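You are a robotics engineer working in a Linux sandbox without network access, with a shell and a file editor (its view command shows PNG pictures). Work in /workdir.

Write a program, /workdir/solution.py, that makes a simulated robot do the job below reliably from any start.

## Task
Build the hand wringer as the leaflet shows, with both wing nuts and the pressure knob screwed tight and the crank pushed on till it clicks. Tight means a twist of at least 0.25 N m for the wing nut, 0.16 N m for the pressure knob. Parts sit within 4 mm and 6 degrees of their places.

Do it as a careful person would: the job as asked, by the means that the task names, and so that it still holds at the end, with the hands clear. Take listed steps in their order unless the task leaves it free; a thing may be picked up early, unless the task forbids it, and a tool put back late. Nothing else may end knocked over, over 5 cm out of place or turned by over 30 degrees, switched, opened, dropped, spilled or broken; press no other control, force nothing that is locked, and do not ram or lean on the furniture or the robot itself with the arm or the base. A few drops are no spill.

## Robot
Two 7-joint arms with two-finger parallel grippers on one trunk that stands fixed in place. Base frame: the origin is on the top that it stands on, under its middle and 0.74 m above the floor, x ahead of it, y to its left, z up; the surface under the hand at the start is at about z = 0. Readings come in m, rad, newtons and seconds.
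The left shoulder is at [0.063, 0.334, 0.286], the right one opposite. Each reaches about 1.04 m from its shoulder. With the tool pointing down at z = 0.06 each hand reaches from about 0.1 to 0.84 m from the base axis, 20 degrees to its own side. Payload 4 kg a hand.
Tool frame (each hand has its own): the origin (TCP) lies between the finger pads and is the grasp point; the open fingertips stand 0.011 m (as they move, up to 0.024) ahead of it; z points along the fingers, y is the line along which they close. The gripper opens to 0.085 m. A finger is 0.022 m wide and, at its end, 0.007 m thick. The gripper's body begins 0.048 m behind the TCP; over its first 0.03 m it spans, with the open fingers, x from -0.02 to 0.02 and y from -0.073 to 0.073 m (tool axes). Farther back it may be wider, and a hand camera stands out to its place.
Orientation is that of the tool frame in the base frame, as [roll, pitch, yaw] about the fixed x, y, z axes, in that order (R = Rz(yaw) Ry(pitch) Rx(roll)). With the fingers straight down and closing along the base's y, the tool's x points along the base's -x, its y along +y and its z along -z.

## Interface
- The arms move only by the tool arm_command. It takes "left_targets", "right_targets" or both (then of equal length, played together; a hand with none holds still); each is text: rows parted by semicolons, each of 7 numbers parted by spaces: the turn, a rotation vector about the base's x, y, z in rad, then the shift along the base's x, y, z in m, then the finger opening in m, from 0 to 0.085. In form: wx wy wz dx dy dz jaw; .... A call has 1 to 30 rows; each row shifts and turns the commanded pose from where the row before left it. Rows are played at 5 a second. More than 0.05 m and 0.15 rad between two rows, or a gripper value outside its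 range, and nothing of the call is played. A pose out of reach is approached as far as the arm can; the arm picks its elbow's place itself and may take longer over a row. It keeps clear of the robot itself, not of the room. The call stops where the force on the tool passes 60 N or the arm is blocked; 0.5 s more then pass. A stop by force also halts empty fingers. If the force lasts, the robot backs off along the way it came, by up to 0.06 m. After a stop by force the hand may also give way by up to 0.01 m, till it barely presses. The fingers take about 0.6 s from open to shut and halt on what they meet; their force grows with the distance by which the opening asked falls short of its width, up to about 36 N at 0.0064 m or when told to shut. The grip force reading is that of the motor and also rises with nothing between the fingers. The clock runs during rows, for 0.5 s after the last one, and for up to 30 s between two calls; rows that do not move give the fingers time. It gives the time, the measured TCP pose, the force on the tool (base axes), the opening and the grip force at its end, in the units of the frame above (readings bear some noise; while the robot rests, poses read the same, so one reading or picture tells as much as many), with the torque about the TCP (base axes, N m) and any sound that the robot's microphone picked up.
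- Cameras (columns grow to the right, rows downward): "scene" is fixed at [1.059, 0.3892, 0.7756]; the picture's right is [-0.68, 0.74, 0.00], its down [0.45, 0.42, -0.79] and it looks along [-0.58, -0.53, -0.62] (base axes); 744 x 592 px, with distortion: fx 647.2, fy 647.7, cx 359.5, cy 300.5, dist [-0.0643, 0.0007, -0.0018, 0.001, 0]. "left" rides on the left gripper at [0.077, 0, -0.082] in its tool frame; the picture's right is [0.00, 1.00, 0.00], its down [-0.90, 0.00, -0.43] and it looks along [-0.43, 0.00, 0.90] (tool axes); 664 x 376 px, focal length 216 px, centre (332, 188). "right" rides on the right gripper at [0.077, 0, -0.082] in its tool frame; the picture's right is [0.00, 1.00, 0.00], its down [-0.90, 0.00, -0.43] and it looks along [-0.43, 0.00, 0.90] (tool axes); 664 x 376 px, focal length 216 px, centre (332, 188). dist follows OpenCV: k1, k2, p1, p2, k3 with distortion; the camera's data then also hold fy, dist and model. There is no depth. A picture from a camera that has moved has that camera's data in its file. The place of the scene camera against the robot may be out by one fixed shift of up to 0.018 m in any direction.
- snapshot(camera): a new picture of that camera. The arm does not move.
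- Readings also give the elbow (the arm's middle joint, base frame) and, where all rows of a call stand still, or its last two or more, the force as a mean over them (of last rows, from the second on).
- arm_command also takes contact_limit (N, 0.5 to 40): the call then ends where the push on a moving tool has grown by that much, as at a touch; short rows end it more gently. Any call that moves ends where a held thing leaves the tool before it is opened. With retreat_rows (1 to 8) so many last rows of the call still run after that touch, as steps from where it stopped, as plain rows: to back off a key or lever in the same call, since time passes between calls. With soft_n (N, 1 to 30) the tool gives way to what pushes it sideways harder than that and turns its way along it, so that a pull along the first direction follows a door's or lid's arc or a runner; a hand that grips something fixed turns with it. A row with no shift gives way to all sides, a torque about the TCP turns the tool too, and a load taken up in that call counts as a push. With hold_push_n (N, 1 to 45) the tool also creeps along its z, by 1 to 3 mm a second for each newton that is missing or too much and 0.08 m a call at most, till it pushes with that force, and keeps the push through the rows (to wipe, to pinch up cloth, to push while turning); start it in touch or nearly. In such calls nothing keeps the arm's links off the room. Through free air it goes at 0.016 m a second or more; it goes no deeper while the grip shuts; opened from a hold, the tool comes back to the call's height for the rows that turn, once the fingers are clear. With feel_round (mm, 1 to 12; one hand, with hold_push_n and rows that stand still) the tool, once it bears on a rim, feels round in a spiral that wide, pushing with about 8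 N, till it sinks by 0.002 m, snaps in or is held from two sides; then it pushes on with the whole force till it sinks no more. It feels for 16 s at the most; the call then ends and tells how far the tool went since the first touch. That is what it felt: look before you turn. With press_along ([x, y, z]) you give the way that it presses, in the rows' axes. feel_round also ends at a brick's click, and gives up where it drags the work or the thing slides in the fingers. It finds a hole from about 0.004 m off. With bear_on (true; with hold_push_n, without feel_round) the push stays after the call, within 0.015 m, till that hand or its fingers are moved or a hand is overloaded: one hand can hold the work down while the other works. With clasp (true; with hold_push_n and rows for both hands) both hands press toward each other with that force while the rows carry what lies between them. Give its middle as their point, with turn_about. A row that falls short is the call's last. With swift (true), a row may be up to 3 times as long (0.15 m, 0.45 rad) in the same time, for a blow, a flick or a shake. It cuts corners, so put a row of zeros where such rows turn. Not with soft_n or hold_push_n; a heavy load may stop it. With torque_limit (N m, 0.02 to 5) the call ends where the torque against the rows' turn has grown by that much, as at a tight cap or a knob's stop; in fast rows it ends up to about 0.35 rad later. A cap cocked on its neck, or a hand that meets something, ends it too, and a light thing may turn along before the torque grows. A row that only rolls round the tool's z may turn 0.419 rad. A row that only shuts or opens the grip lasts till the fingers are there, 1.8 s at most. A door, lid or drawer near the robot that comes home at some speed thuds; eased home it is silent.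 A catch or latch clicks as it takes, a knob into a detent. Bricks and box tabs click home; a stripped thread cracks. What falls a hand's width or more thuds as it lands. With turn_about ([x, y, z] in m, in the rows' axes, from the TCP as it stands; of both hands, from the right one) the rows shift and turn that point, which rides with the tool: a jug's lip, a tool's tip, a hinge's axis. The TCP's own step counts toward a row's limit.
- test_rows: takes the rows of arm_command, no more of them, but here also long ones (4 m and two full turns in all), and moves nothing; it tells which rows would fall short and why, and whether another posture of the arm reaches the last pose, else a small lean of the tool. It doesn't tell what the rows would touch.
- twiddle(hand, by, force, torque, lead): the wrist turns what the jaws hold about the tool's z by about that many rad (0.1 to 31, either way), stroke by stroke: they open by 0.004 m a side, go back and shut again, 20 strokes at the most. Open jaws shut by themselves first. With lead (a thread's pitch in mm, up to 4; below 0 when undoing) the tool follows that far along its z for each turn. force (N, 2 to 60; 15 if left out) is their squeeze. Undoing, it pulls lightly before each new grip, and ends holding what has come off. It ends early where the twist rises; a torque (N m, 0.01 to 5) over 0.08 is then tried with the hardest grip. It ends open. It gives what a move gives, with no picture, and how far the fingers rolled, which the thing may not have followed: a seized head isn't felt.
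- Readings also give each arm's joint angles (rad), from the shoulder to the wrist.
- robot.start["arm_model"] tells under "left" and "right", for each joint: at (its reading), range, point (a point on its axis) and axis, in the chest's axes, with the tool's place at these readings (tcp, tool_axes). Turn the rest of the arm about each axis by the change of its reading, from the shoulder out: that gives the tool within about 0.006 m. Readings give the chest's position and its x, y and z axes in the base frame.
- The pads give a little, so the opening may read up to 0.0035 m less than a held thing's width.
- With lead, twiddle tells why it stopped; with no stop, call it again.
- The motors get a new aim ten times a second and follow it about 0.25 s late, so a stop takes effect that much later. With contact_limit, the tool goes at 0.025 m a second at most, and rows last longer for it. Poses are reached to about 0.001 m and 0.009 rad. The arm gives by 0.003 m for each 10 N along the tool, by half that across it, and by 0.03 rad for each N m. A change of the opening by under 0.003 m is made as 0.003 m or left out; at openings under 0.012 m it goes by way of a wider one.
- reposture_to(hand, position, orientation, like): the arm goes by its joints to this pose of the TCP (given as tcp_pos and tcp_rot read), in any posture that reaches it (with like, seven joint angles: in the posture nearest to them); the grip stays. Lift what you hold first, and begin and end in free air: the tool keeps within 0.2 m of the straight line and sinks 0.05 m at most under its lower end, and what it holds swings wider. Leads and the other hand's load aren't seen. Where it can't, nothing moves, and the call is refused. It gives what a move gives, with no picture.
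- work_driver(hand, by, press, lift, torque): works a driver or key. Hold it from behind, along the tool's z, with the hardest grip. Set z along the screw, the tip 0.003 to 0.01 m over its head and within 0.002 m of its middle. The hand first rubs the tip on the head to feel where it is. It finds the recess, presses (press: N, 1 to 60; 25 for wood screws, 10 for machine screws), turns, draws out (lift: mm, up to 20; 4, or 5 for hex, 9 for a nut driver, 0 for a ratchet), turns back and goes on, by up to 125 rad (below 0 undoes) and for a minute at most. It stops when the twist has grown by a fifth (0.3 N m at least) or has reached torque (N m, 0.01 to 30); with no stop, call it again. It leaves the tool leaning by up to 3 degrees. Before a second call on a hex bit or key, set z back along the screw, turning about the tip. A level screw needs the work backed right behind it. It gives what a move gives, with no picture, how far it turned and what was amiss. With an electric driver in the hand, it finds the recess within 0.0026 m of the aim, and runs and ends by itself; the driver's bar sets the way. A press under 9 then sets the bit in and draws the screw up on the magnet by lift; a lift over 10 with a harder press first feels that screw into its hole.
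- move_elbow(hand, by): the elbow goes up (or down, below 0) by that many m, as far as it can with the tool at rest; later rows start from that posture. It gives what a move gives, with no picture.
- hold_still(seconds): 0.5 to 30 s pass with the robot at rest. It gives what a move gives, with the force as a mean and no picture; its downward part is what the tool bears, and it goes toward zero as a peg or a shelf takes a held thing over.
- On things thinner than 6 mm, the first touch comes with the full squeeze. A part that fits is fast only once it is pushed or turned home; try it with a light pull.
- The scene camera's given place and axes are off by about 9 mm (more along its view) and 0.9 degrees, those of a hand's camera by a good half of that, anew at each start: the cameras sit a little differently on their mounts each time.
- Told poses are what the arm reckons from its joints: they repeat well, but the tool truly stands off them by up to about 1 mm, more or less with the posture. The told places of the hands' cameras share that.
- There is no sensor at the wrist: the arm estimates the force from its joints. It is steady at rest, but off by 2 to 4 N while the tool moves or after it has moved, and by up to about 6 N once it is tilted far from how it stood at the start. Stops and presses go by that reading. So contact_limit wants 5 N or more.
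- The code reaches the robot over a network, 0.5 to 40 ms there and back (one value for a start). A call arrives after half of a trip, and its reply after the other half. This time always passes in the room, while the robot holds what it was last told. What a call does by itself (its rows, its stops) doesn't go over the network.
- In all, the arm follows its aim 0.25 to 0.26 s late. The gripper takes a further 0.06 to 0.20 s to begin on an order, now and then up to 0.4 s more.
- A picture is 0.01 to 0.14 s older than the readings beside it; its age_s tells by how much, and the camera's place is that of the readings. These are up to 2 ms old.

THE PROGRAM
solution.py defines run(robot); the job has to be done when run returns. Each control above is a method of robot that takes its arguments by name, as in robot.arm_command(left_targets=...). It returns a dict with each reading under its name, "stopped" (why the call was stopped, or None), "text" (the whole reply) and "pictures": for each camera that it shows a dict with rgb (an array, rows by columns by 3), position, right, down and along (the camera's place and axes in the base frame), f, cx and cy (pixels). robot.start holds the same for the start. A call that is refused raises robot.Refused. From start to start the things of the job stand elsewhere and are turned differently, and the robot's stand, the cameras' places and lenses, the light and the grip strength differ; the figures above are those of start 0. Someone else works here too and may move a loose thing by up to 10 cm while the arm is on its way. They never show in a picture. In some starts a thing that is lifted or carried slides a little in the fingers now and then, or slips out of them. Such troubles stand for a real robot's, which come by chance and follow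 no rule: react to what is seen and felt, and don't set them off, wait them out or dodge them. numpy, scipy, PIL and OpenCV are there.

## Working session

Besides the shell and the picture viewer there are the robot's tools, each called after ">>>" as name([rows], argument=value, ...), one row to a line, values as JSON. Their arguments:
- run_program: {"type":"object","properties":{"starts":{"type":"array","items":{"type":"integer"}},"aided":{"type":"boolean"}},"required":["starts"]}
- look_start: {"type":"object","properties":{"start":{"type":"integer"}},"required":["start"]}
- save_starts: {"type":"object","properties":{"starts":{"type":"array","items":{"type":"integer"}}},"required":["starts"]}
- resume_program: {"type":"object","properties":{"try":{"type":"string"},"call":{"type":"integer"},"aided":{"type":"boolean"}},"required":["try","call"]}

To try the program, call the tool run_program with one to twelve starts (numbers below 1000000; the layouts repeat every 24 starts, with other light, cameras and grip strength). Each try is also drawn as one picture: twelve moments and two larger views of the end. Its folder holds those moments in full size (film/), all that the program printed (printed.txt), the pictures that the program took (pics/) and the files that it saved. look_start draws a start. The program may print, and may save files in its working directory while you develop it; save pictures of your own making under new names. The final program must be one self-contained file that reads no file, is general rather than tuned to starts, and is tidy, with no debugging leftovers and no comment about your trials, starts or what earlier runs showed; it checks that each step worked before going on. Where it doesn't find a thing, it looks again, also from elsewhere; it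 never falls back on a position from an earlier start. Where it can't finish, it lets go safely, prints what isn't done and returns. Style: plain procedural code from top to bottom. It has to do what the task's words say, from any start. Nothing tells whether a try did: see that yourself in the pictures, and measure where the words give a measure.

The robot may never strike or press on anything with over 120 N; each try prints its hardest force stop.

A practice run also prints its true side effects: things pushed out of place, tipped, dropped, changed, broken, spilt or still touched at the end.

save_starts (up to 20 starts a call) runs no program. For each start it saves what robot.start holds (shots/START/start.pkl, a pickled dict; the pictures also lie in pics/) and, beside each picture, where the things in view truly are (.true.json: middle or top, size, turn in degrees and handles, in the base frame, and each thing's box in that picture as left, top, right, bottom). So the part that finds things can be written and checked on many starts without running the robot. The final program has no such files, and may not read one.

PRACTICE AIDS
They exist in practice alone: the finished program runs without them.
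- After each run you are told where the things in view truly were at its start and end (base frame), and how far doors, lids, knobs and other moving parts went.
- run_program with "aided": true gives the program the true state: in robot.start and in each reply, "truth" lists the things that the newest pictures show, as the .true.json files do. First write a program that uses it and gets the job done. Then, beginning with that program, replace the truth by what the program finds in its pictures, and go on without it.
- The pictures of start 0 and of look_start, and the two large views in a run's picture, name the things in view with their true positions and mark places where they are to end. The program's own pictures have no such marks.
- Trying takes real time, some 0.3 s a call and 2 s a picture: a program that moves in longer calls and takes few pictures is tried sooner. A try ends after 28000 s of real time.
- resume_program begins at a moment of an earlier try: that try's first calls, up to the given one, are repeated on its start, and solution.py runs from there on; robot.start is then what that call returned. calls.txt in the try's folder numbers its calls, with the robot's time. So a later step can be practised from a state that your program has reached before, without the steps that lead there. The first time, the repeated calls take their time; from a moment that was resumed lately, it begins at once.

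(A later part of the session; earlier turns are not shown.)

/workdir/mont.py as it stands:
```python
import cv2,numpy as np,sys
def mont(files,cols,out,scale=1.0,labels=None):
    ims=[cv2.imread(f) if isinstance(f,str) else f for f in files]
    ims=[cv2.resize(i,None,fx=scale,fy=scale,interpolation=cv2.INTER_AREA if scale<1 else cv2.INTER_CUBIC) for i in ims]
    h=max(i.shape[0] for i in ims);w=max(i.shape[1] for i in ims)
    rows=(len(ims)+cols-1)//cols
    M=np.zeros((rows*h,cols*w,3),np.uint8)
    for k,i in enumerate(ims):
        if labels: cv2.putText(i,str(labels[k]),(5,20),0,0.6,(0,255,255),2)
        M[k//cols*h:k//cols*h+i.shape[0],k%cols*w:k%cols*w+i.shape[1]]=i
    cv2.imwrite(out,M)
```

```bash
cd /workdir; cat > geo.py <<'E'
import numpy as np,cv2,json,pickle
def load(path):
    c=json.load(open(path.replace('.png','.json')))
    c={k:(np.array(v) if isinstance(v,list) else v) for k,v in c.items()}
    c['rgb']=cv2.imread(path)[:,:,::-1].copy()
    return c
def ray(c,u,v):
    x=(u-c['cx'])/c['f'];y=(v-c['cy'])/c.get('fy',c['f'])
    if 'dist' in c:
        x,y=cv2.undistortPoints(np.array([[[x,y]]],float),np.eye(3),np.array(c['dist'],float))[0,0]
    d=x*c['right']+y*c['down']+c['along']
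    return d/np.linalg.norm(d)
def onz(c,u,v,z=0):
    d=ray(c,u,v);return c['position']+d*(z-c['position'][2])/d[2]
def tri(obs):
    A=np.zeros((3,3));b=np.zeros(3)
    for c,u,v in obs:
        d=ray(c,u,v);M=np.eye(3)-np.outer(d,d);A+=M;b+=M@c['position']
    return np.linalg.solve(A,b)
def proj(c,P):
    P=np.asarray(P,float)-c['position']
    z=P@c['along'];x=P@c['right']/z;y=P@c['down']/z
    if 'dist' in c:
        k1,k2,p1,p2,k3=c['dist'];r=x*x+y*y;g=1+k1*r+k2*r*r+k3*r**3
        x,y=x*g+2*p1*x*y+p2*(r+2*x*x),y*g+p1*(r+2*y*y)+2*p2*x*y
    return np.stack([c['cx']+c['f']*x,c['cy']+c.get('fy',c['f'])*y],-1)
E
python3 -c "
from geo import *
np.set_printoptions(precision=3,suppress=True)
c=load('shots/0/pics/000_scene.png')
for p in [(251,181),(358,246),(412,217)]: print(onz(c,*p))
for p in [(284,286),(387,345),(436,311)]: print(onz(c,*p,0.012))
for p in [(64,238),(255,155),(530,591)]: print(onz(c,*p,0.0))
A=onz(c,251,181)
for z in (0.15,0.18,0.2,0.22,0.25): print(onz(c,290,69,z),onz(c,407,114,z))
for i in range(24):
    s=pickle.load(open(f'shots/{i}/start.pkl','rb'))
    print(i,s['chest position'],s['chest axes'][0],s['left_tcp_pos'],s['left_tcp_rot'],s['right_tcp_pos'],s['right_tcp_rot'],s['pictures']['right']['f'],s['pictures']['right']['rgb'].shape, 'dist' in s['pictures']['right'])
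"
```

```text
[ 0.153 -0.822 -0.   ]
[ 0.19  -0.415  0.   ]
[ 0.015 -0.406  0.   ]
[ 0.408 -0.413  0.012]
[ 0.402 -0.15   0.012]
[ 0.267 -0.145  0.012]
[ 0.614 -0.927  0.   ]
[ 0.048 -0.932  0.   ]
[0.619 0.274 0.   ]
[-0.2   -1.047  0.15 ] [-0.166 -0.577  0.15 ]
[-0.14  -0.979  0.18 ] [-0.107 -0.531  0.18 ]
[-0.099 -0.933  0.2  ] [-0.068 -0.5    0.2  ]
[-0.059 -0.887  0.22 ] [-0.029 -0.469  0.22 ]
[ 0.001 -0.818  0.25 ] [ 0.03  -0.423  0.25 ]
0 [-0.0, 0.0001, 0.2859] [1.0, 0.0004, 0.0] [0.4596, 0.0009, 0.388] [3.141, 0.0, 3.141] [0.413, -0.4721, 0.3675] [-3.141, 0.002, -3.14] 215.6 (376, 664, 3) False
1 [0.0001, 0.0, 0.2859] [1.0, 0.0004, 0.0] [0.5407, -0.0527, 0.3422] [-3.142, 0.0, -3.14] [0.3177, -0.441, 0.3884] [3.14, 0.0, -3.14] 215.6 (376, 664, 3) False
2 [-0.0, 0.0, 0.2857] [1.0, 0.0004, 0.0] [0.4571, -0.0472, 0.4256] [-3.141, 0.0, -3.141] [0.4005, -0.4274, 0.3335] [3.141, 0.0, -3.14] 215.6 (376, 664, 3) False
3 [0.0001, -0.0, 0.2858] [1.0, 0.0, 0.0] [0.5394, -0.065, 0.3288] [-3.141, 0.0, 3.141] [0.4437, -0.5291, 0.3728] [-3.14, 0.0, 3.14] 215.6 (376, 664, 3) False
4 [0.0001, 0.0, 0.2858] [1.0, 0.0004, 0.0] [0.537, 0.0819, 0.3585] [-3.141, 0.0, 3.142] [0.3572, -0.2894, 0.3395] [3.142, -0.002, -3.14] 215.6 (376, 664, 3) False
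5 [-0.0001, -0.0, 0.2856] [1.0, 0.0, 0.0] [0.5424, -0.0332, 0.3075] [-3.14, 0.0, -3.14] [0.3449, -0.5237, 0.3787] [-3.14, -0.002, 3.141] 215.6 (376, 664, 3) False
6 [-0.0, -0.0, 0.2857] [1.0, 0.0, 0.0] [0.5419, -0.0395, 0.3297] [3.141, 0.001, 3.142] [0.4282, -0.4575, 0.4112] [-3.142, 0.0, -3.142] 215.6 (376, 664, 3) False
7 [0.0002, 0.0, 0.2857] [1.0, 0.0004, 0.0] [0.3644, 0.0906, 0.4139] [-3.141, -0.002, -3.14] [0.5126, -0.4174, 0.3301] [3.141, 0.0, -3.14] 215.6 (376, 664, 3) False
8 [-0.0002, -0.0001, 0.2857] [1.0, 0.0004, 0.0] [0.4515, -0.0862, 0.3354] [3.141, 0.0, -3.141] [0.3691, -0.5203, 0.4332] [-3.141, -0.002, -3.14] 215.6 (376, 664, 3) False
9 [0.0, 0.0001, 0.2857] [1.0, 0.0, 0.0] [0.4567, -0.0525, 0.3877] [-3.141, 0.0, 3.142] [0.4132, -0.4714, 0.3898] [-3.14, 0.002, -3.141] 215.6 (376, 664, 3) False
10 [-0.0, -0.0, 0.2859] [1.0, 0.0, 0.0] [0.4554, -0.0597, 0.4177] [-3.142, 0.0, 3.14] [0.3752, -0.393, 0.4241] [3.141, 0.0, -3.141] 215.6 (376, 664, 3) False
11 [-0.0001, -0.0001, 0.2859] [1.0, 0.0, 0.0] [0.5431, 0.0188, 0.3524] [-3.141, 0.0, 3.142] [0.2964, -0.232, 0.4327] [-3.141, 0.0, 3.141] 215.6 (376, 664, 3) False
12 [-0.0001, 0.0001, 0.2859] [1.0, 0.0004, 0.0] [0.4573, -0.047, 0.4129] [3.142, 0.0, -3.141] [0.3817, -0.4472, 0.3612] [3.141, 0.0, -3.14] 215.6 (376, 664, 3) False
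13 [-0.0, 0.0002, 0.2858] [1.0, 0.0, 0.0] [0.5408, -0.0519, 0.3076] [-3.14, 0.0, -3.141] [0.4264, -0.4589, 0.3987] [3.141, 0.0, -3.138] 215.6 (376, 664, 3) False
14 [-0.0001, 0.0001, 0.2857] [1.0, 0.0, 0.0] [0.5433, 0.0169, 0.3415] [3.142, -0.002, -3.141] [0.3382, -0.4243, 0.4274] [3.138, -0.005, -3.135] 215.6 (376, 664, 3) False
15 [0.0, 0.0001, 0.2859] [1.0, 0.0, 0.0] [0.5431, -0.0113, 0.3384] [-3.141, 0.0, -3.142] [0.3781, -0.544, 0.4015] [-3.139, -0.002, -3.138] 215.6 (376, 664, 3) False
16 [-0.0001, -0.0002, 0.2858] [1.0, 0.0004, 0.0] [0.4576, -0.0435, 0.4064] [3.142, 0.0, 3.141] [0.4225, -0.4566, 0.3285] [-3.142, 0.0, -3.14] 215.6 (376, 664, 3) False
17 [-0.0002, 0.0, 0.2859] [1.0, 0.0, 0.0] [0.4148, 0.199, 0.3536] [3.14, 0.0, -3.138] [0.412, -0.2028, 0.3563] [-3.142, 0.0, -3.14] 215.6 (376, 664, 3) False
18 [0.0, 0.0001, 0.2858] [1.0, 0.0, 0.0] [0.4566, -0.053, 0.4245] [-3.141, -0.001, 3.14] [0.3731, -0.3947, 0.4224] [-3.141, 0.0, 3.142] 215.6 (376, 664, 3) False
19 [-0.0, -0.0001, 0.2858] [1.0, 0.0, 0.0] [0.3625, 0.0979, 0.4074] [3.141, -0.003, -3.14] [0.3471, -0.1455, 0.4156] [-3.141, 0.002, 3.141] 215.6 (376, 664, 3) False
20 [0.0, 0.0, 0.2858] [1.0, 0.0004, 0.0] [0.5408, -0.0519, 0.3075] [-3.14, 0.002, 3.142] [0.3325, -0.3178, 0.3678] [-3.14, 0.003, -3.136] 215.6 (376, 664, 3) False
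21 [-0.0001, -0.0002, 0.2858] [1.0, 0.0, 0.0] [0.4395, 0.1357, 0.3357] [-3.142, 0.0, -3.141] [0.4304, -0.1613, 0.3482] [3.141, 0.0, -3.142] 215.6 (376, 664, 3) False
22 [0.0, 0.0001, 0.2859] [1.0, 0.0, 0.0] [0.4596, -0.0009, 0.3777] [3.141, 0.0, 3.141] [0.3956, -0.5911, 0.3387] [3.142, 0.0, 3.14] 215.6 (376, 664, 3) False
23 [-0.0001, -0.0, 0.2859] [1.0, 0.0, 0.0] [0.4542, -0.0746, 0.3638] [-3.14, 0.0, -3.14] [0.3681, -0.556, 0.3903] [3.141, 0.0, -3.14] 215.6 (376, 664, 3) False
```

```bash
cd /workdir; cat > lib0.py <<'E'
import numpy as np, time
from scipy.spatial.transform import Rotation as Rot
np.set_printoptions(precision=4,suppress=True,linewidth=200)
DOWN=np.diag([-1.,1.,-1.])
S={}
def Rz(a): return Rot.from_rotvec([0,0,a]).as_matrix()
def Ry(a): return Rot.from_rotvec([0,a,0]).as_matrix()
def Rx(a): return Rot.from_rotvec([a,0,0]).as_matrix()
def init(robot):
    S['robot']=robot;S['last']=robot.start
    S['jaw']={h:min(0.085,robot.start[h+'_grip_width']) for h in('left','right')}
def pose(h):
    r=S['last'];return np.array(r[h+'_tcp_pos']),Rot.from_euler('xyz',r[h+'_tcp_rot']).as_matrix()
def call(name,**k):
    r=getattr(S['robot'],name)(**k)
    if 'left_tcp_pos' in r: S['last']=r
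    return r
def send(h,rows,**k):
    for i in range(0,len(rows),30):
        r=call('arm_command',**{h+'_targets':';'.join(' '.join('%.5f'%x for x in w) for w in rows[i:i+30])},**k)
        if r['stopped']: print('STOP',r['stopped']);break
    return r
def goto(h,p,R=None,jaw=None,step=0.04,turn=0.14,**k):
    p0,R0=pose(h)
    if R is None:R=R0
    if jaw is not None:S['jaw'][h]=jaw
    w=Rot.from_matrix(R@R0.T).as_rotvec();d=np.array(p)-p0
    n=int(max(1,np.ceil(np.linalg.norm(d)/step),np.ceil(np.linalg.norm(w)/turn)))
    r=send(h,[[*w/n,*d/n,S['jaw'][h]]]*n,**k)
    p1,R1=pose(h)
    print('goto',h,np.array(p),'err',(p1-p)*1000,'%.3f'%Rot.from_matrix(R1@R.T).magnitude(),'q',np.array(r[h+'_joint angles']),'F',r[h+'_wrist_force'],'t',r['clock'])
    return r
CAM=np.array([0.077,0,-0.082])
def camto(h,c,R,**k): return goto(h,np.array(c)-R@CAM,R,**k)
E
cat > e1.py <<'E'
def run(robot):
    init(robot)
    h='right'
    r=goto(h,[0.40,-0.55,0.33],Rz(1.5)@DOWN)
    print(r['text']); print(r.keys(), list(r['pictures']))
    goto(h,[0.40,-0.55,0.33],Rz(3.05)@DOWN)
    Z=Rz(-0.09)
    R=Z@Ry(np.radians(30))@Rz(np.pi)@DOWN
    n=Z@np.array([0.87,0,0.5]);up=Z@np.array([-0.5,0,0.87]);side=Z@np.array([0,1,0])
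    c0=np.array([0.10,-0.62,0.125])
    camto(h,c0+0.26*n+0.02*up,R)
    r=call('snapshot',camera=h);print(r.keys(),r['text'])
    for u,ss in((0.07,(0.12,0,-0.12)),(0.0,(-0.12,0,0.12)),(-0.06,(0.12,0,-0.12))):
        for s in ss:
            camto(h,c0+0.155*n+u*up+s*side,R)
            call('snapshot',camera=h)
    camto(h,c0+0.3*n+0.1*up,R)
E
cat lib0.py e1.py > solution.py
```

```text
(no output)
```

>>> run_program(starts=[0])

```text
start 0: the program ran to its end; ended at 22 s after 23 calls; force stops 0; side effects: none; picture: runs/003_start0/film.png
truly, at the start (base frame, m): drip pan middle [0.475, 0.198, 0.011], turned 157.0 degrees; lower bearing middle [0.453, -0.41, 0.013], turned 70.0 degrees; upper bearing middle [0.571, -0.595, 0.013], turned 24.0 degrees; lower bearing middle [0.369, -0.457, 0.013], turned -27.0 degrees; upper bearing middle [0.548, -0.53, 0.013], turned 165.0 degrees; lower roller middle [0.364, -0.537, 0.026], turned 93.0 degrees; upper roller middle [0.386, -0.616, 0.026], turned 93.0 degrees; leaf spring middle [0.372, 0.064, 0.01], turned 178.0 degrees; top bar middle [0.356, -0.77, 0.01], turned 15.0 degrees; wringer washer middle [0.559, -0.277, 0.017], turned 89.0 degrees; wringer washer middle [0.56, -0.223, 0.017], turned 89.0 degrees; feed board middle [0.312, -0.044, 0.006], turned -162.0 degrees; wing nut middle [0.497, -0.148, 0.011], turned 93.0 degrees; wing nut middle [0.49, -0.345, 0.011], turned 140.0 degrees; pressure knob middle [0.47, -0.253, 0.017], turned 14.0 degrees; wringer crank middle [0.56, 0.022, 0.012], turned 163.0 degrees
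truly, at the end (base frame, m): drip pan middle [0.475, 0.198, 0.011], turned 157.0 degrees; lower bearing middle [0.453, -0.41, 0.013], turned 70.0 degrees; upper bearing middle [0.571, -0.595, 0.013], turned 24.0 degrees; lower bearing middle [0.369, -0.457, 0.013], turned -27.0 degrees; upper bearing middle [0.548, -0.53, 0.013], turned 165.0 degrees; lower roller middle [0.364, -0.537, 0.026], turned 93.0 degrees; upper roller middle [0.386, -0.616, 0.026], turned 93.0 degrees; leaf spring middle [0.372, 0.064, 0.01], turned 178.0 degrees; top bar middle [0.356, -0.77, 0.01], turned 15.0 degrees; wringer washer middle [0.559, -0.277, 0.017], turned 89.0 degrees; wringer washer middle [0.56, -0.223, 0.017], turned 89.0 degrees; feed board middle [0.312, -0.044, 0.006], turned -162.0 degrees; wing nut middle [0.497, -0.148, 0.011], turned 93.0 degrees; wing nut middle [0.49, -0.345, 0.011], turned 140.0 degrees; pressure knob middle [0.47, -0.253, 0.017], turned 14.0 degrees; wringer crank middle [0.56, 0.022, 0.012], turned 163.0 degrees
873]
right_elbow: [0.1719, -0.34, 0.6909]
right joints allow a turn about the tool's z of: [2.967, -4.189]
chest position: [-0.0, 0.0001, 0.2859]
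chest axes: [[1.0, 0.0, 0.0], [0.0, 1.0, 0.0], [0.0, 0.0, 1.0]]
dict_keys(['stopped', 'text', 'clock', 'left_tcp_pos', 'left_tcp_rot', 'left_wrist_force', 'left_ft_torque', 'left_grip_width', 'left_gripper_force', 'left_joint angles', 'left_elbow', 'right_tcp_pos', 'right_tcp_rot', 'right_wrist_force', 'right_ft_torque', 'right_grip_width', 'right_gripper_force', 'right_joint angles', 'right_elbow', "right joints allow a turn about the tool's z of", 'chest position', 'chest axes', 'pictures']) []
goto right [ 0.4  -0.55  0.33] err [-0.3  0.6  0. ] 0.004 q [-0.232  0.232  0.447  1.538 -0.103  1.395  0.597] F [0.2, 0.1, 0.6] t 5.6
goto right [ 0.2081 -0.6298  0.2399] err [-0.4769 -0.2467 -0.3859] 0.005 q [-0.403  0.445  0.576  1.724  0.166  1.386  0.824] F [0.2, 1.4, 2.3] t 7.5
dict_keys(['stopped', 'text', 'taken', 'pictures']) taken
goto right [ 0.103  -0.4998  0.2309] err [0.0168 0.2816 0.8141] 0.007 q [-0.23   0.065  0.555  2.227  0.311  1.281  0.548] F [-0.4, 0.3, 2.4] t 9.1
goto right [ 0.0922 -0.6193  0.2309] err [ 0.2022 -0.0041 -0.1859] 0.004 q [-0.496  0.291  0.663  1.99   0.298  1.199  0.927] F [-0.1, 1.0, 1.4] t 10.5
goto right [ 0.0814 -0.7388  0.2309] err [ 0.1877 -0.1898  0.1141] 0.004 q [-0.733  0.522  0.672  1.665  0.195  1.223  1.196] F [-0.4, 1.8, 2.8] t 12.0
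goto right [ 0.1163 -0.742   0.17  ] err [ 0.1293 -0.044   0.1141] 0.006 q [-0.714  0.642  0.628  1.688  0.138  1.124  1.11 ] F [-1.2, 0.9, 2.5] t 13.0
goto right [ 0.1271 -0.6224  0.17  ] err [0.1439 0.7416 0.4141] 0.008 q [-0.469  0.454  0.644  2.021  0.201  1.044  0.88 ] F [1.5, 0.7, 0.9] t 14.3
goto right [ 0.1378 -0.5029  0.17  ] err [-0.0415 -0.4727 -0.4859] 0.009 q [-0.173  0.3    0.632  2.255  0.188  1.051  0.609] F [-0.4, 0.5, 2.6] t 15.6
goto right [ 0.1677 -0.5056  0.1178] err [ 0.1799 -0.2763 -0.4859] 0.005 q [-0.204  0.485  0.569  2.239  0.082  0.906  0.614] F [-0.8, 1.2, 2.2] t 16.5
goto right [ 0.1569 -0.6251  0.1178] err [-0.7347 -0.962   0.6141] 0.004 q [-0.487  0.595  0.581  2.004  0.124  0.946  0.855] F [0.6, 0.9, 1.1] t 17.6
goto right [ 0.1461 -0.7447  0.1178] err [-0.1493  1.0523 -0.0859] 0.007 q [-0.702  0.744  0.576  1.688  0.098  1.042  1.045] F [0.8, 2.0, 2.0] t 18.9
goto right [ 0.2029 -0.6293  0.3295] err [ 1.3021 -0.7141 -0.0859] 0.005 q [-0.386  0.347  0.6    1.552  0.215  1.641  0.881] F [0.2, 0.7, 3.3] t 21.5
```

```bash
cd /workdir; ls runs/003_start0 runs/003_start0/*/; head -c 1500 runs/003_start0/printed.txt; head -5 runs/003_start0/calls.txt | cut -c1-300
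```

```text
runs/003_start0:
calls.txt
film
film.png
pics
printed.txt
solution.py

runs/003_start0/film/:
00_0s.png
01_0s.png
02_6s.png
03_6s.png
04_6s.png
05_12s.png
06_12s.png
07_18s.png
08_18s.png
09_18s.png
10_22s.png
11_22s.png

runs/003_start0/pics/:
000_left.json
000_left.png
000_right.json
000_right.png
000_scene.json
000_scene.png
005_right.json
005_right.png
007_right.json
007_right.png
009_right.json
009_right.png
012_right.json
012_right.png
014_right.json
014_right.png
016_right.json
016_right.png
018_right.json
018_right.png
020_right.json
020_right.png
023_right.json
023_right.png
025_right.json
025_right.png
goto right [ 0.4  -0.55  0.33] err [-0.3 -0.7  0.3] 0.003 q [-0.031  0.258  0.724  1.538 -0.173  1.41  -0.873] F [2.1, 0.9, -0.4] t 2.7
clock: 2.7
left_tcp_pos: [0.4596, 0.0009, 0.388]
left_tcp_rot: [3.141, 0.0, 3.141]
left_wrist_force: [0.1, 0.0, 0.0]
left_ft_torque: [-0.02, 0.0, 0.01]
left_grip_width: 0.0851
left_gripper_force: 0.1
left_joint angles: [0.627, 0.518, -0.127, 0.909, 0.063, 1.716, 2.414]
left_elbow: [0.2322, 0.2131, 0.652]
right_tcp_pos: [0.3997, -0.5507, 0.3303]
right_tcp_rot: [-3.142, 0.0, -1.639]
right_wrist_force: [2.1, 0.9, -0.4]
right_ft_torque: [-0.01, 0.39, 0.05]
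right_grip_width: 0.0851
right_gripper_force: 0.1
right_joint angles: [-0.031, 0.258, 0.724, 1.538, -0.173, 1.41, -0.873]
right_elbow: [0.1719, -0.34, 0.6909]
right joints allow a turn about the tool's z of: [2.967, -4.189]
chest position: [-0.0, 0.0001, 0.2859]
chest axes: [[1.0, 0.0, 0.0], [0.0, 1.0, 0.0], [0.0, 0.0, 1.0]]
dict_keys(['stopped', 'text', 'clock', 'left_tcp_pos', 'left_tcp_rot', 'left_wrist_force', 'left_ft_torque', 'left_grip_width', 'left_gripper_force', 'left_joint angles', 'left_elbow', 'right_tcp_pos', 'right_tcp_rot', 'right_wrist_force', 'right_ft_torque', 'right_grip_width', 'right_gripper_force', 'right_joint angles', 'right_elbow', "right joints allow a turn about the tool's z of", 'chest position', 'chest axes', 'pictures']) []
goto right [ 0.4  -0.55  0.33] err [-0.3  0.6  0. ] 0.004 q [-0.232  0.232  0.447  1.538 -0.103  1.395  0.597] F [0.2, 0.1, 0.6] t 5.6
goto ri1 2.7 s arm_command
2 5.6 s arm_command
3 7.5 s arm_command
4 7.5 s snapshot
5 9.1 s arm_command
```

```bash
cd /workdir; python3 -c "
from mont import *
import glob
f=sorted(glob.glob('runs/003_start0/pics/*_right.png'))[1:]
mont([cv2.imread(x)[::-1,::-1].copy() for x in f],3,'v/a.png',1.0)
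"
```

```text
(no output)
```

View /workdir/v/a.png

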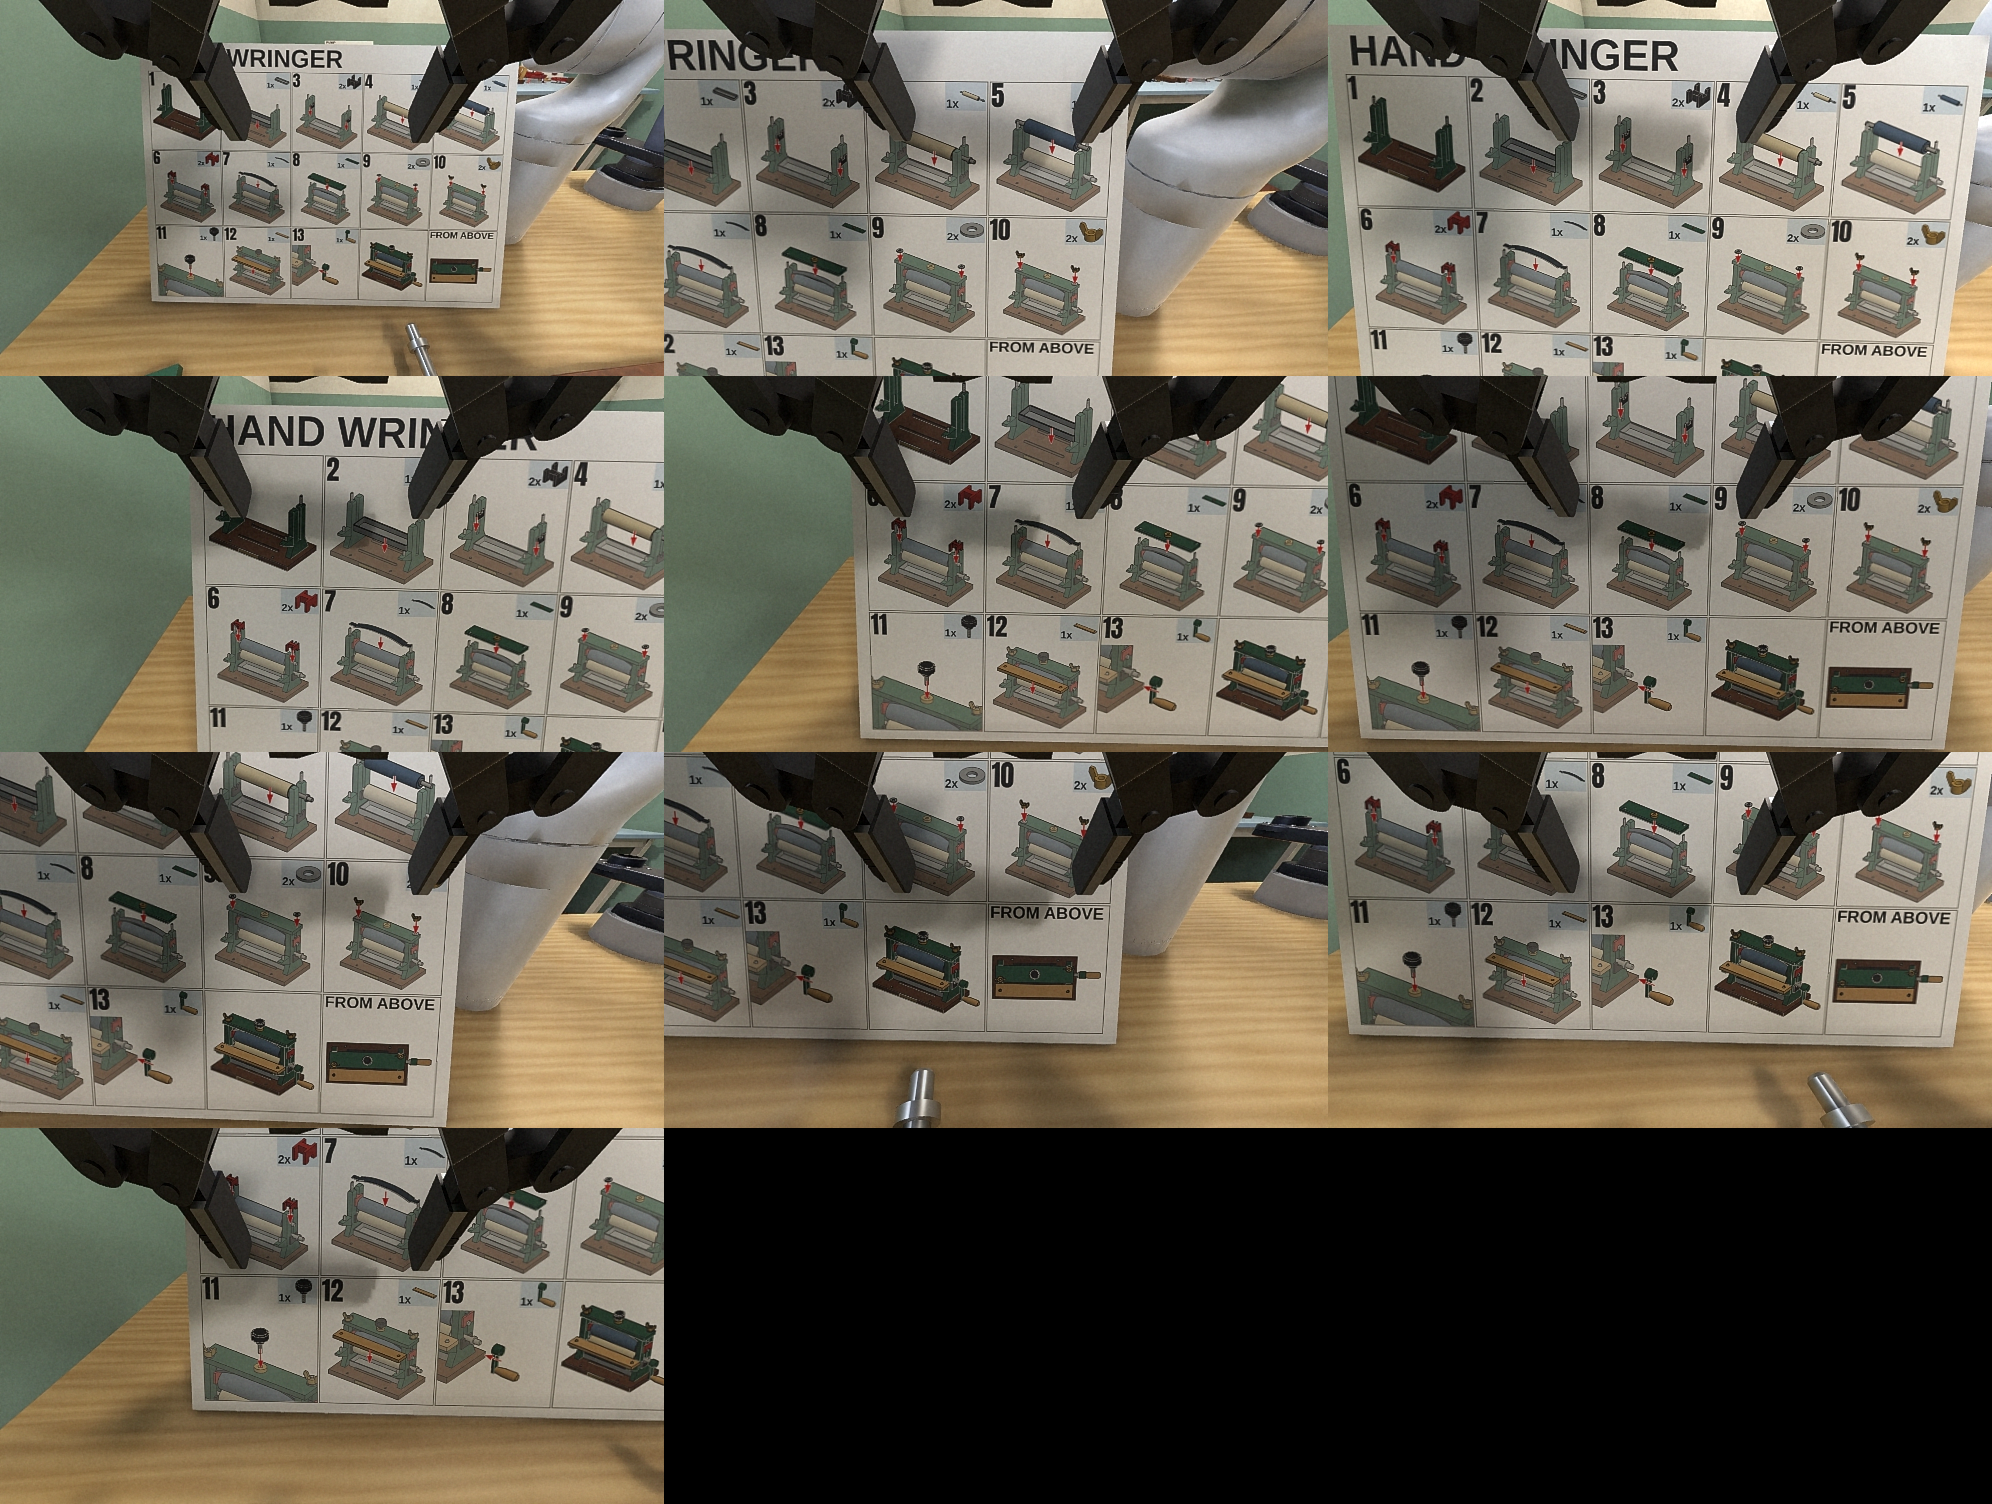

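```bash
cd /workdir; python3 -c "
from mont import *
import glob
f=sorted(glob.glob('runs/003_start0/pics/*_right.png'))[1:]
I=[cv2.imread(x)[::-1,::-1].copy() for x in f]
def c(k,x,y): 
    x-=664*(k%3);y-=376*(k//3)
    return cv2.convertScaleAbs(I[k][y:y+135,x:x+135],alpha=1.5)
mont([c(3,320,455),c(3,435,458),c(1,868,78),c(1,985,78),c(3,203,585),c(3,318,588),c(9,200,1272),c(9,315,1272),c(9,432,1272),c(7,862,900),c(7,982,900),c(6,322,858)],4,'v/a.png',3.3)
"
```

```text
(no output)
```

View /workdir/v/a.png

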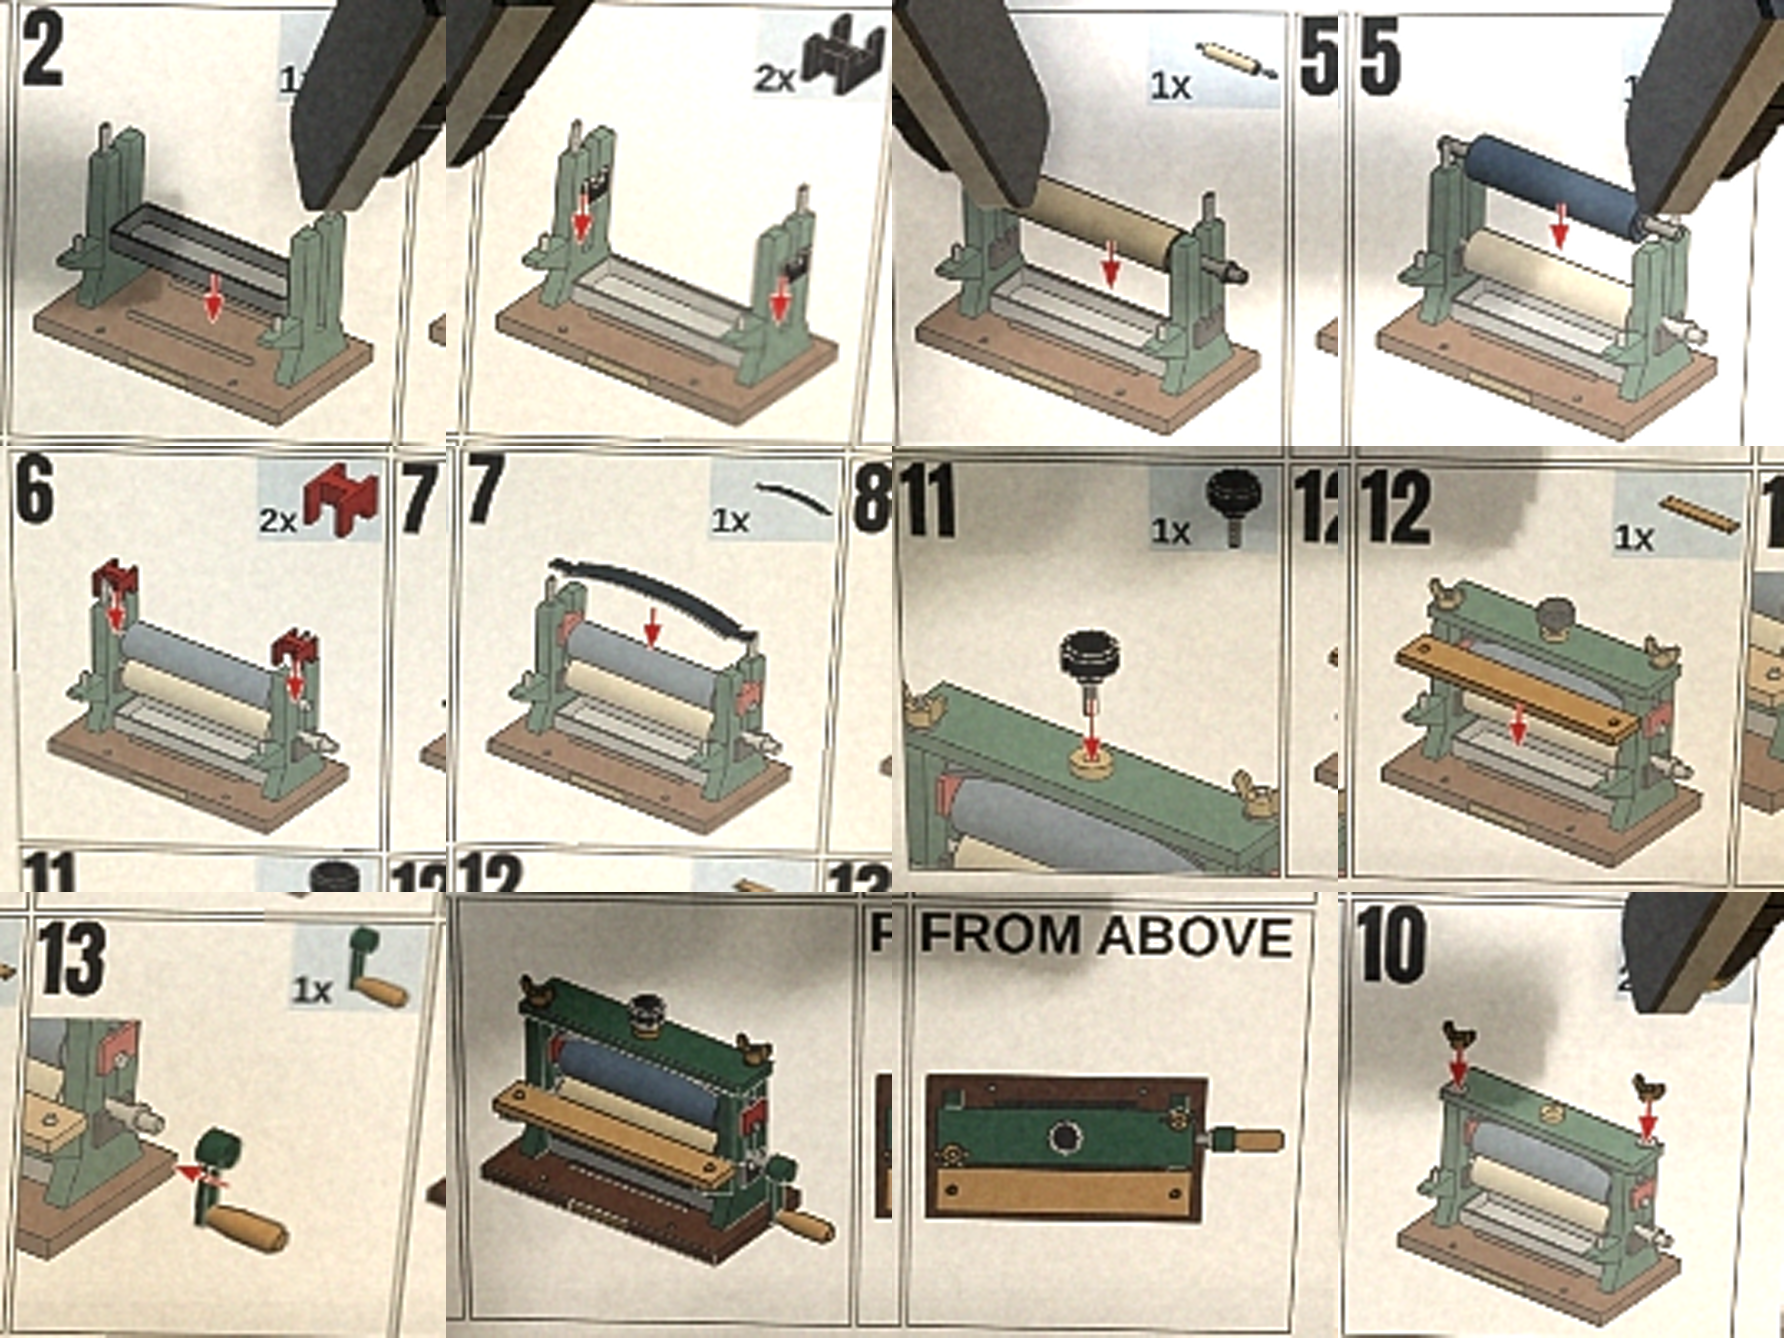

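```bash
cd /workdir; cat >> lib0.py <<'E'
def snap(h,tag):
    import pickle
    r=call('snapshot',camera=h);c=dict(r['pictures'][h]);c['tcp']=pose(h) if h!='scene' else None
    pickle.dump(c,open(tag+'.pkl','wb'));return c
def view(h,target,psi,dist,elev,tag,off=15):
    """camera looks at the target from the elevation given; target stands off degrees over the picture's middle"""
    tilt=np.radians(90-elev+off)-np.arctan2(0.43,0.9)
    R=Rz(psi)@Ry(-tilt)@DOWN
    e=np.radians(elev)
    c=np.array(target)+dist*(Rz(psi)@np.array([-np.cos(e),0,np.sin(e)]))
    p0,R0=pose(h)
    p=c-R@CAM
    return p,R
def via(h,p,R,zs):
    p0,R0=pose(h)
    if p0[2]<zs-0.01: goto(h,[p0[0],p0[1],zs])
    goto(h,[p[0],p[1],max(zs,p[2])],R)
    if p[2]<zs: goto(h,p,R)
E
cat > e2.py <<'E'
def run(robot):
    init(robot)
    h='right'
    k=[0]
    def at(p,psi,tilt=0,zs=0.0):
        R=Rz(psi)@Ry(-np.radians(tilt))@DOWN
        via(h,np.array(p),R,zs);snap(h,'R%02d'%k[0]);k[0]+=1
    goto('left',[0.40,0.25,0.35])
    F=np.array([0.337,-0.28,0])
    for psi in (0,np.pi/2,np.pi,3*np.pi/2):
        u=Rz(psi)@[1,0,0];s=Rz(psi)@[0,1,0]
        if psi in(0,np.pi):
            at(F+0.04*u+[0,0,0.22],psi)
            at(F+0.03*u+0.10*s+[0,0,0.215],psi)
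            at(F+0.03*u-0.10*s+[0,0,0.215],psi)
            at(F-0.06*u+[0,0,0.19],psi,20)
            at(F-0.03*u+[0,0,0.10],psi,10)
            at(F-0.03*u+[0,0,0.23],psi,0)
        else:
            at(F+0.05*u+[0,0,0.23],psi)
            at(F+0.15*u+[0,0,0.215],psi)
            at(F+0.03*u+[0,0,0.21],psi,20)
            at(F-0.18*u+[0,0,0.21],psi,20)
            at(F-0.20*u+[0,0,0.14],psi,30)
            at(F-0.20*u+[0,0,0.24],psi,0)
    for psi,pts in ((3*np.pi/2,[(0.453,-0.43),(0.56,-0.58),(0.5,-0.3),(0.55,-0.2)]),(np.pi,[(0.52,-0.21),(0.46,-0.28),(0.45,-0.39),(0.53,-0.56)]),(np.pi/2,[(0.56,-0.54),(0.47,-0.38),(0.54,-0.22),(0.50,-0.12),(0.56,0.04)]),(0,[(0.58,0.02),(0.56,-0.2),(0.52,-0.29),(0.50,-0.39),(0.59,-0.56)])):
        for p in pts: at([*p,0.065],psi,0,0.22 if p==pts[0] else 0)
    at([0.40,-0.58,0.11],0)
    at([0.29,-0.56,0.085],0)
    at([0.40,-0.77,0.11],0)
    at([0.37,-0.68,0.085],np.pi/2,10)
    at([0.24,-0.60,0.075],np.pi/2,10)
    at([0.37,-0.50,0.16],np.pi/2,0)
    goto(h,[0.4,-0.5,0.3],DOWN)
    h='left'
    k[0]=50
    at([0.40,0.02,0.14],0)
    at([0.50,0.20,0.10],0)
    at([0.50,0.20,0.08],np.pi/2)
    at([0.37,0.08,0.08],np.pi/2)
    at([0.33,-0.0,0.08],np.pi/2)
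    at([0.37,0.08,0.08],np.pi)
    at([0.54,0.02,0.06],np.pi)
    at([0.56,0.0,0.06],3*np.pi/2)
    at([0.37,0.12,0.06],3*np.pi/2,25)
    at([0.33,-0.05,0.08],3*np.pi/2)
    at([0.47,0.17,0.08],3*np.pi/2)
E
cat lib0.py e2.py > solution.py
```

```text
(no output)
```

>>> run_program(starts=[0], aided=true)

```text
start 0: the program ran to its end; ended at 132 s after 127 calls; force stops 0; side effects: none; picture: runs/004_start0/film.png
truly, at the start (base frame, m): drip pan middle [0.475, 0.198, 0.011], turned 157.0 degrees; lower bearing middle [0.453, -0.41, 0.013], turned 70.0 degrees; upper bearing middle [0.571, -0.595, 0.013], turned 24.0 degrees; lower bearing middle [0.369, -0.457, 0.013], turned -27.0 degrees; upper bearing middle [0.548, -0.53, 0.013], turned 165.0 degrees; lower roller middle [0.364, -0.537, 0.026], turned 93.0 degrees; upper roller middle [0.386, -0.616, 0.026], turned 93.0 degrees; leaf spring middle [0.372, 0.064, 0.01], turned 178.0 degrees; top bar middle [0.356, -0.77, 0.01], turned 15.0 degrees; wringer washer middle [0.559, -0.277, 0.017], turned 89.0 degrees; wringer washer middle [0.56, -0.223, 0.017], turned 89.0 degrees; feed board middle [0.312, -0.044, 0.006], turned -162.0 degrees; wing nut middle [0.497, -0.148, 0.011], turned 93.0 degrees; wing nut middle [0.49, -0.345, 0.011], turned 140.0 degrees; pressure knob middle [0.47, -0.253, 0.017], turned 14.0 degrees; wringer crank middle [0.56, 0.022, 0.012], turned 163.0 degrees
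truly, at the end (base frame, m): drip pan middle [0.475, 0.198, 0.011], turned 157.0 degrees; lower bearing middle [0.453, -0.41, 0.013], turned 70.0 degrees; upper bearing middle [0.571, -0.595, 0.013], turned 24.0 degrees; lower bearing middle [0.369, -0.457, 0.013], turned -27.0 degrees; upper bearing middle [0.548, -0.53, 0.013], turned 165.0 degrees; lower roller middle [0.364, -0.537, 0.026], turned 93.0 degrees; upper roller middle [0.386, -0.616, 0.026], turned 93.0 degrees; leaf spring middle [0.372, 0.064, 0.01], turned 178.0 degrees; top bar middle [0.356, -0.77, 0.01], turned 15.0 degrees; wringer washer middle [0.559, -0.277, 0.017], turned 89.0 degrees; wringer washer middle [0.56, -0.223, 0.017], turned 89.0 degrees; feed board middle [0.312, -0.044, 0.006], turned -162.0 degrees; wing nut middle [0.497, -0.148, 0.011], turned 93.0 degrees; wing nut middle [0.49, -0.345, 0.011], turned 140.0 degrees; pressure knob middle [0.47, -0.253, 0.017], turned 14.0 degrees; wringer crank middle [0.56, 0.022, 0.012], turned 163.0 degrees
  1.325  0.236  0.965 -2.855] F [1.1, 0.7, -0.1] t 90.5
goto right [ 0.4  -0.58  0.11] err [-0.1  0.2 -0.1] 0.010 q [ 2.257 -0.532  2.861  1.89   0.22   0.745 -2.665] F [1.6, 1.5, 0.4] t 92.7
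goto right [ 0.29  -0.56   0.085] err [-0.3 -0.3  0.3] 0.006 q [ 2.023 -0.438  2.812  2.227  0.281  0.51  -2.573] F [2.1, -0.6, 0.2] t 93.8
goto right [ 0.4  -0.77  0.11] err [ 0.6 -0.6 -0.9] 0.007 q [ 1.932 -0.817  2.674  1.379  0.387  1.044 -2.47 ] F [0.3, 0.5, 0.0] t 95.5
goto right [ 0.37  -0.68   0.085] err [-1.3  0.7 -0.2] 0.002 q [ 1.658 -0.925  2.204  1.62   0.649  1.103 -1.192] F [0.6, -0.9, 0.5] t 98.7
goto right [ 0.24  -0.6    0.075] err [0.  0.3 0.8] 0.001 q [ 1.367 -0.745  2.171  2.108  0.679  0.84  -1.194] F [0.8, -0.6, 0.9] t 100.1
goto right [ 0.37 -0.5   0.16] err [ 0.1 -1.7 -0.1] 0.004 q [ 1.805 -0.489  2.08   2.056  0.548  0.906 -1.599] F [0.7, 0.5, -0.2] t 102.4
goto right [ 0.4 -0.5  0.3] err [-0.2 -0.1  0. ] 0.002 q [ 1.988 -0.23   2.356  1.695  0.169  1.285 -2.806] F [0.7, -0.2, 0.0] t 106.0
goto left [0.4  0.02 0.14] err [-0.6  1.7  0.7] 0.002 q [ 0.634  0.543 -0.148  1.712  0.098  0.894  2.318] F [1.2, -0.3, 0.5] t 108.9
goto left [0.5 0.2 0.1] err [ 0.3 -1.2 -0.2] 0.002 q [ 0.204  0.609 -0.124  1.756  0.099  0.784  2.765] F [0.6, -0.6, 0.7] t 111.4
goto left [0.5  0.2  0.08] err [-0.2  0.2  0.2] 0.002 q [ 0.489  0.646  0.309  1.787 -0.272  0.752  1.534] F [0.3, -1.2, 0.2] t 114.3
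goto left [0.37 0.08 0.08] err [ 1.   0.6 -0.7] 0.004 q [ 0.904  0.553  0.323  1.995 -0.283  0.635  1.176] F [0.2, -1.3, -0.1] t 116.5
goto left [ 0.33 -0.    0.08] err [-0.9 -0.6  0.2] 0.007 q [ 1.11   0.595  0.319  1.901 -0.272  0.689  0.946] F [-0.2, 0.6, 0.4] t 117.7
goto left [0.37 0.08 0.08] err [0.4 0.5 0.5] 0.006 q [ 1.196  0.632  0.754  2.011 -0.642  0.745 -0.051] F [-1.4, -1.7, -0.3] t 120.7
goto left [0.54 0.02 0.06] err [-0.2 -0.1 -0.5] 0.003 q [ 0.934  0.951  0.707  1.368 -0.651  1.059 -0.119] F [-0.4, -0.8, 0.9] t 122.4
goto left [0.56 0.   0.06] err [ 0.4 -0.6 -0.2] 0.005 q [ 1.028  1.105  1.011  1.243 -0.915  1.262 -1.6  ] F [-0.3, -0.3, 0.2] t 125.3
goto left [0.37 0.12 0.06] err [-0.4  0.2  0.6] 0.004 q [ 0.654  0.614  0.555  2.292 -1.353  0.759 -0.534] F [-0.5, -2.1, 0.4] t 127.1
goto left [ 0.33 -0.05  0.08] err [ 0.3  0.4 -0.5] 0.006 q [ 1.621  0.935  1.162  1.777 -0.956  1.121 -1.698] F [1.0, -0.3, -0.1] t 128.8
goto left [0.47 0.17 0.08] err [-0.2 -0.9  0.2] 0.006 q [ 1.051  0.873  1.126  1.866 -0.927  1.051 -1.098] F [0.2, 0.3, -1.5] t 131.5
```

```bash
cd /workdir; ls runs/004_start0 | tr '\n' ' '; ls runs/004_start0/pics | tail -4; cat >> geo.py <<'E'
def pk(path):
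    return pickle.load(open(path,'rb'))
def bgr(c): return c['rgb'][:,:,::-1].copy()
E
python3 -c "
from mont import *
from geo import *
r=[0,1,2,3,4,6,7,8,9,10,15,16]
mont([bgr(pk('runs/004_start0/R%02d.pkl'%k)) for k in r],3,'v/a.png',1.0,r)
"
```

```text
R00.pkl R01.pkl R02.pkl R03.pkl R04.pkl R05.pkl R06.pkl R07.pkl R08.pkl R09.pkl R10.pkl R11.pkl R12.pkl R13.pkl R14.pkl R15.pkl R16.pkl R17.pkl R18.pkl R19.pkl R20.pkl R21.pkl R22.pkl R23.pkl R24.pkl R25.pkl R26.pkl R27.pkl R28.pkl R29.pkl R30.pkl R31.pkl R32.pkl R33.pkl R34.pkl R35.pkl R36.pkl R37.pkl R38.pkl R39.pkl R40.pkl R41.pkl R42.pkl R43.pkl R44.pkl R45.pkl R46.pkl R47.pkl R50.pkl R51.pkl R52.pkl R53.pkl R54.pkl R55.pkl R56.pkl R57.pkl R58.pkl R59.pkl R60.pkl calls.txt film film.png pics printed.txt solution.py 145_left.json
145_left.png
147_left.json
147_left.png
```

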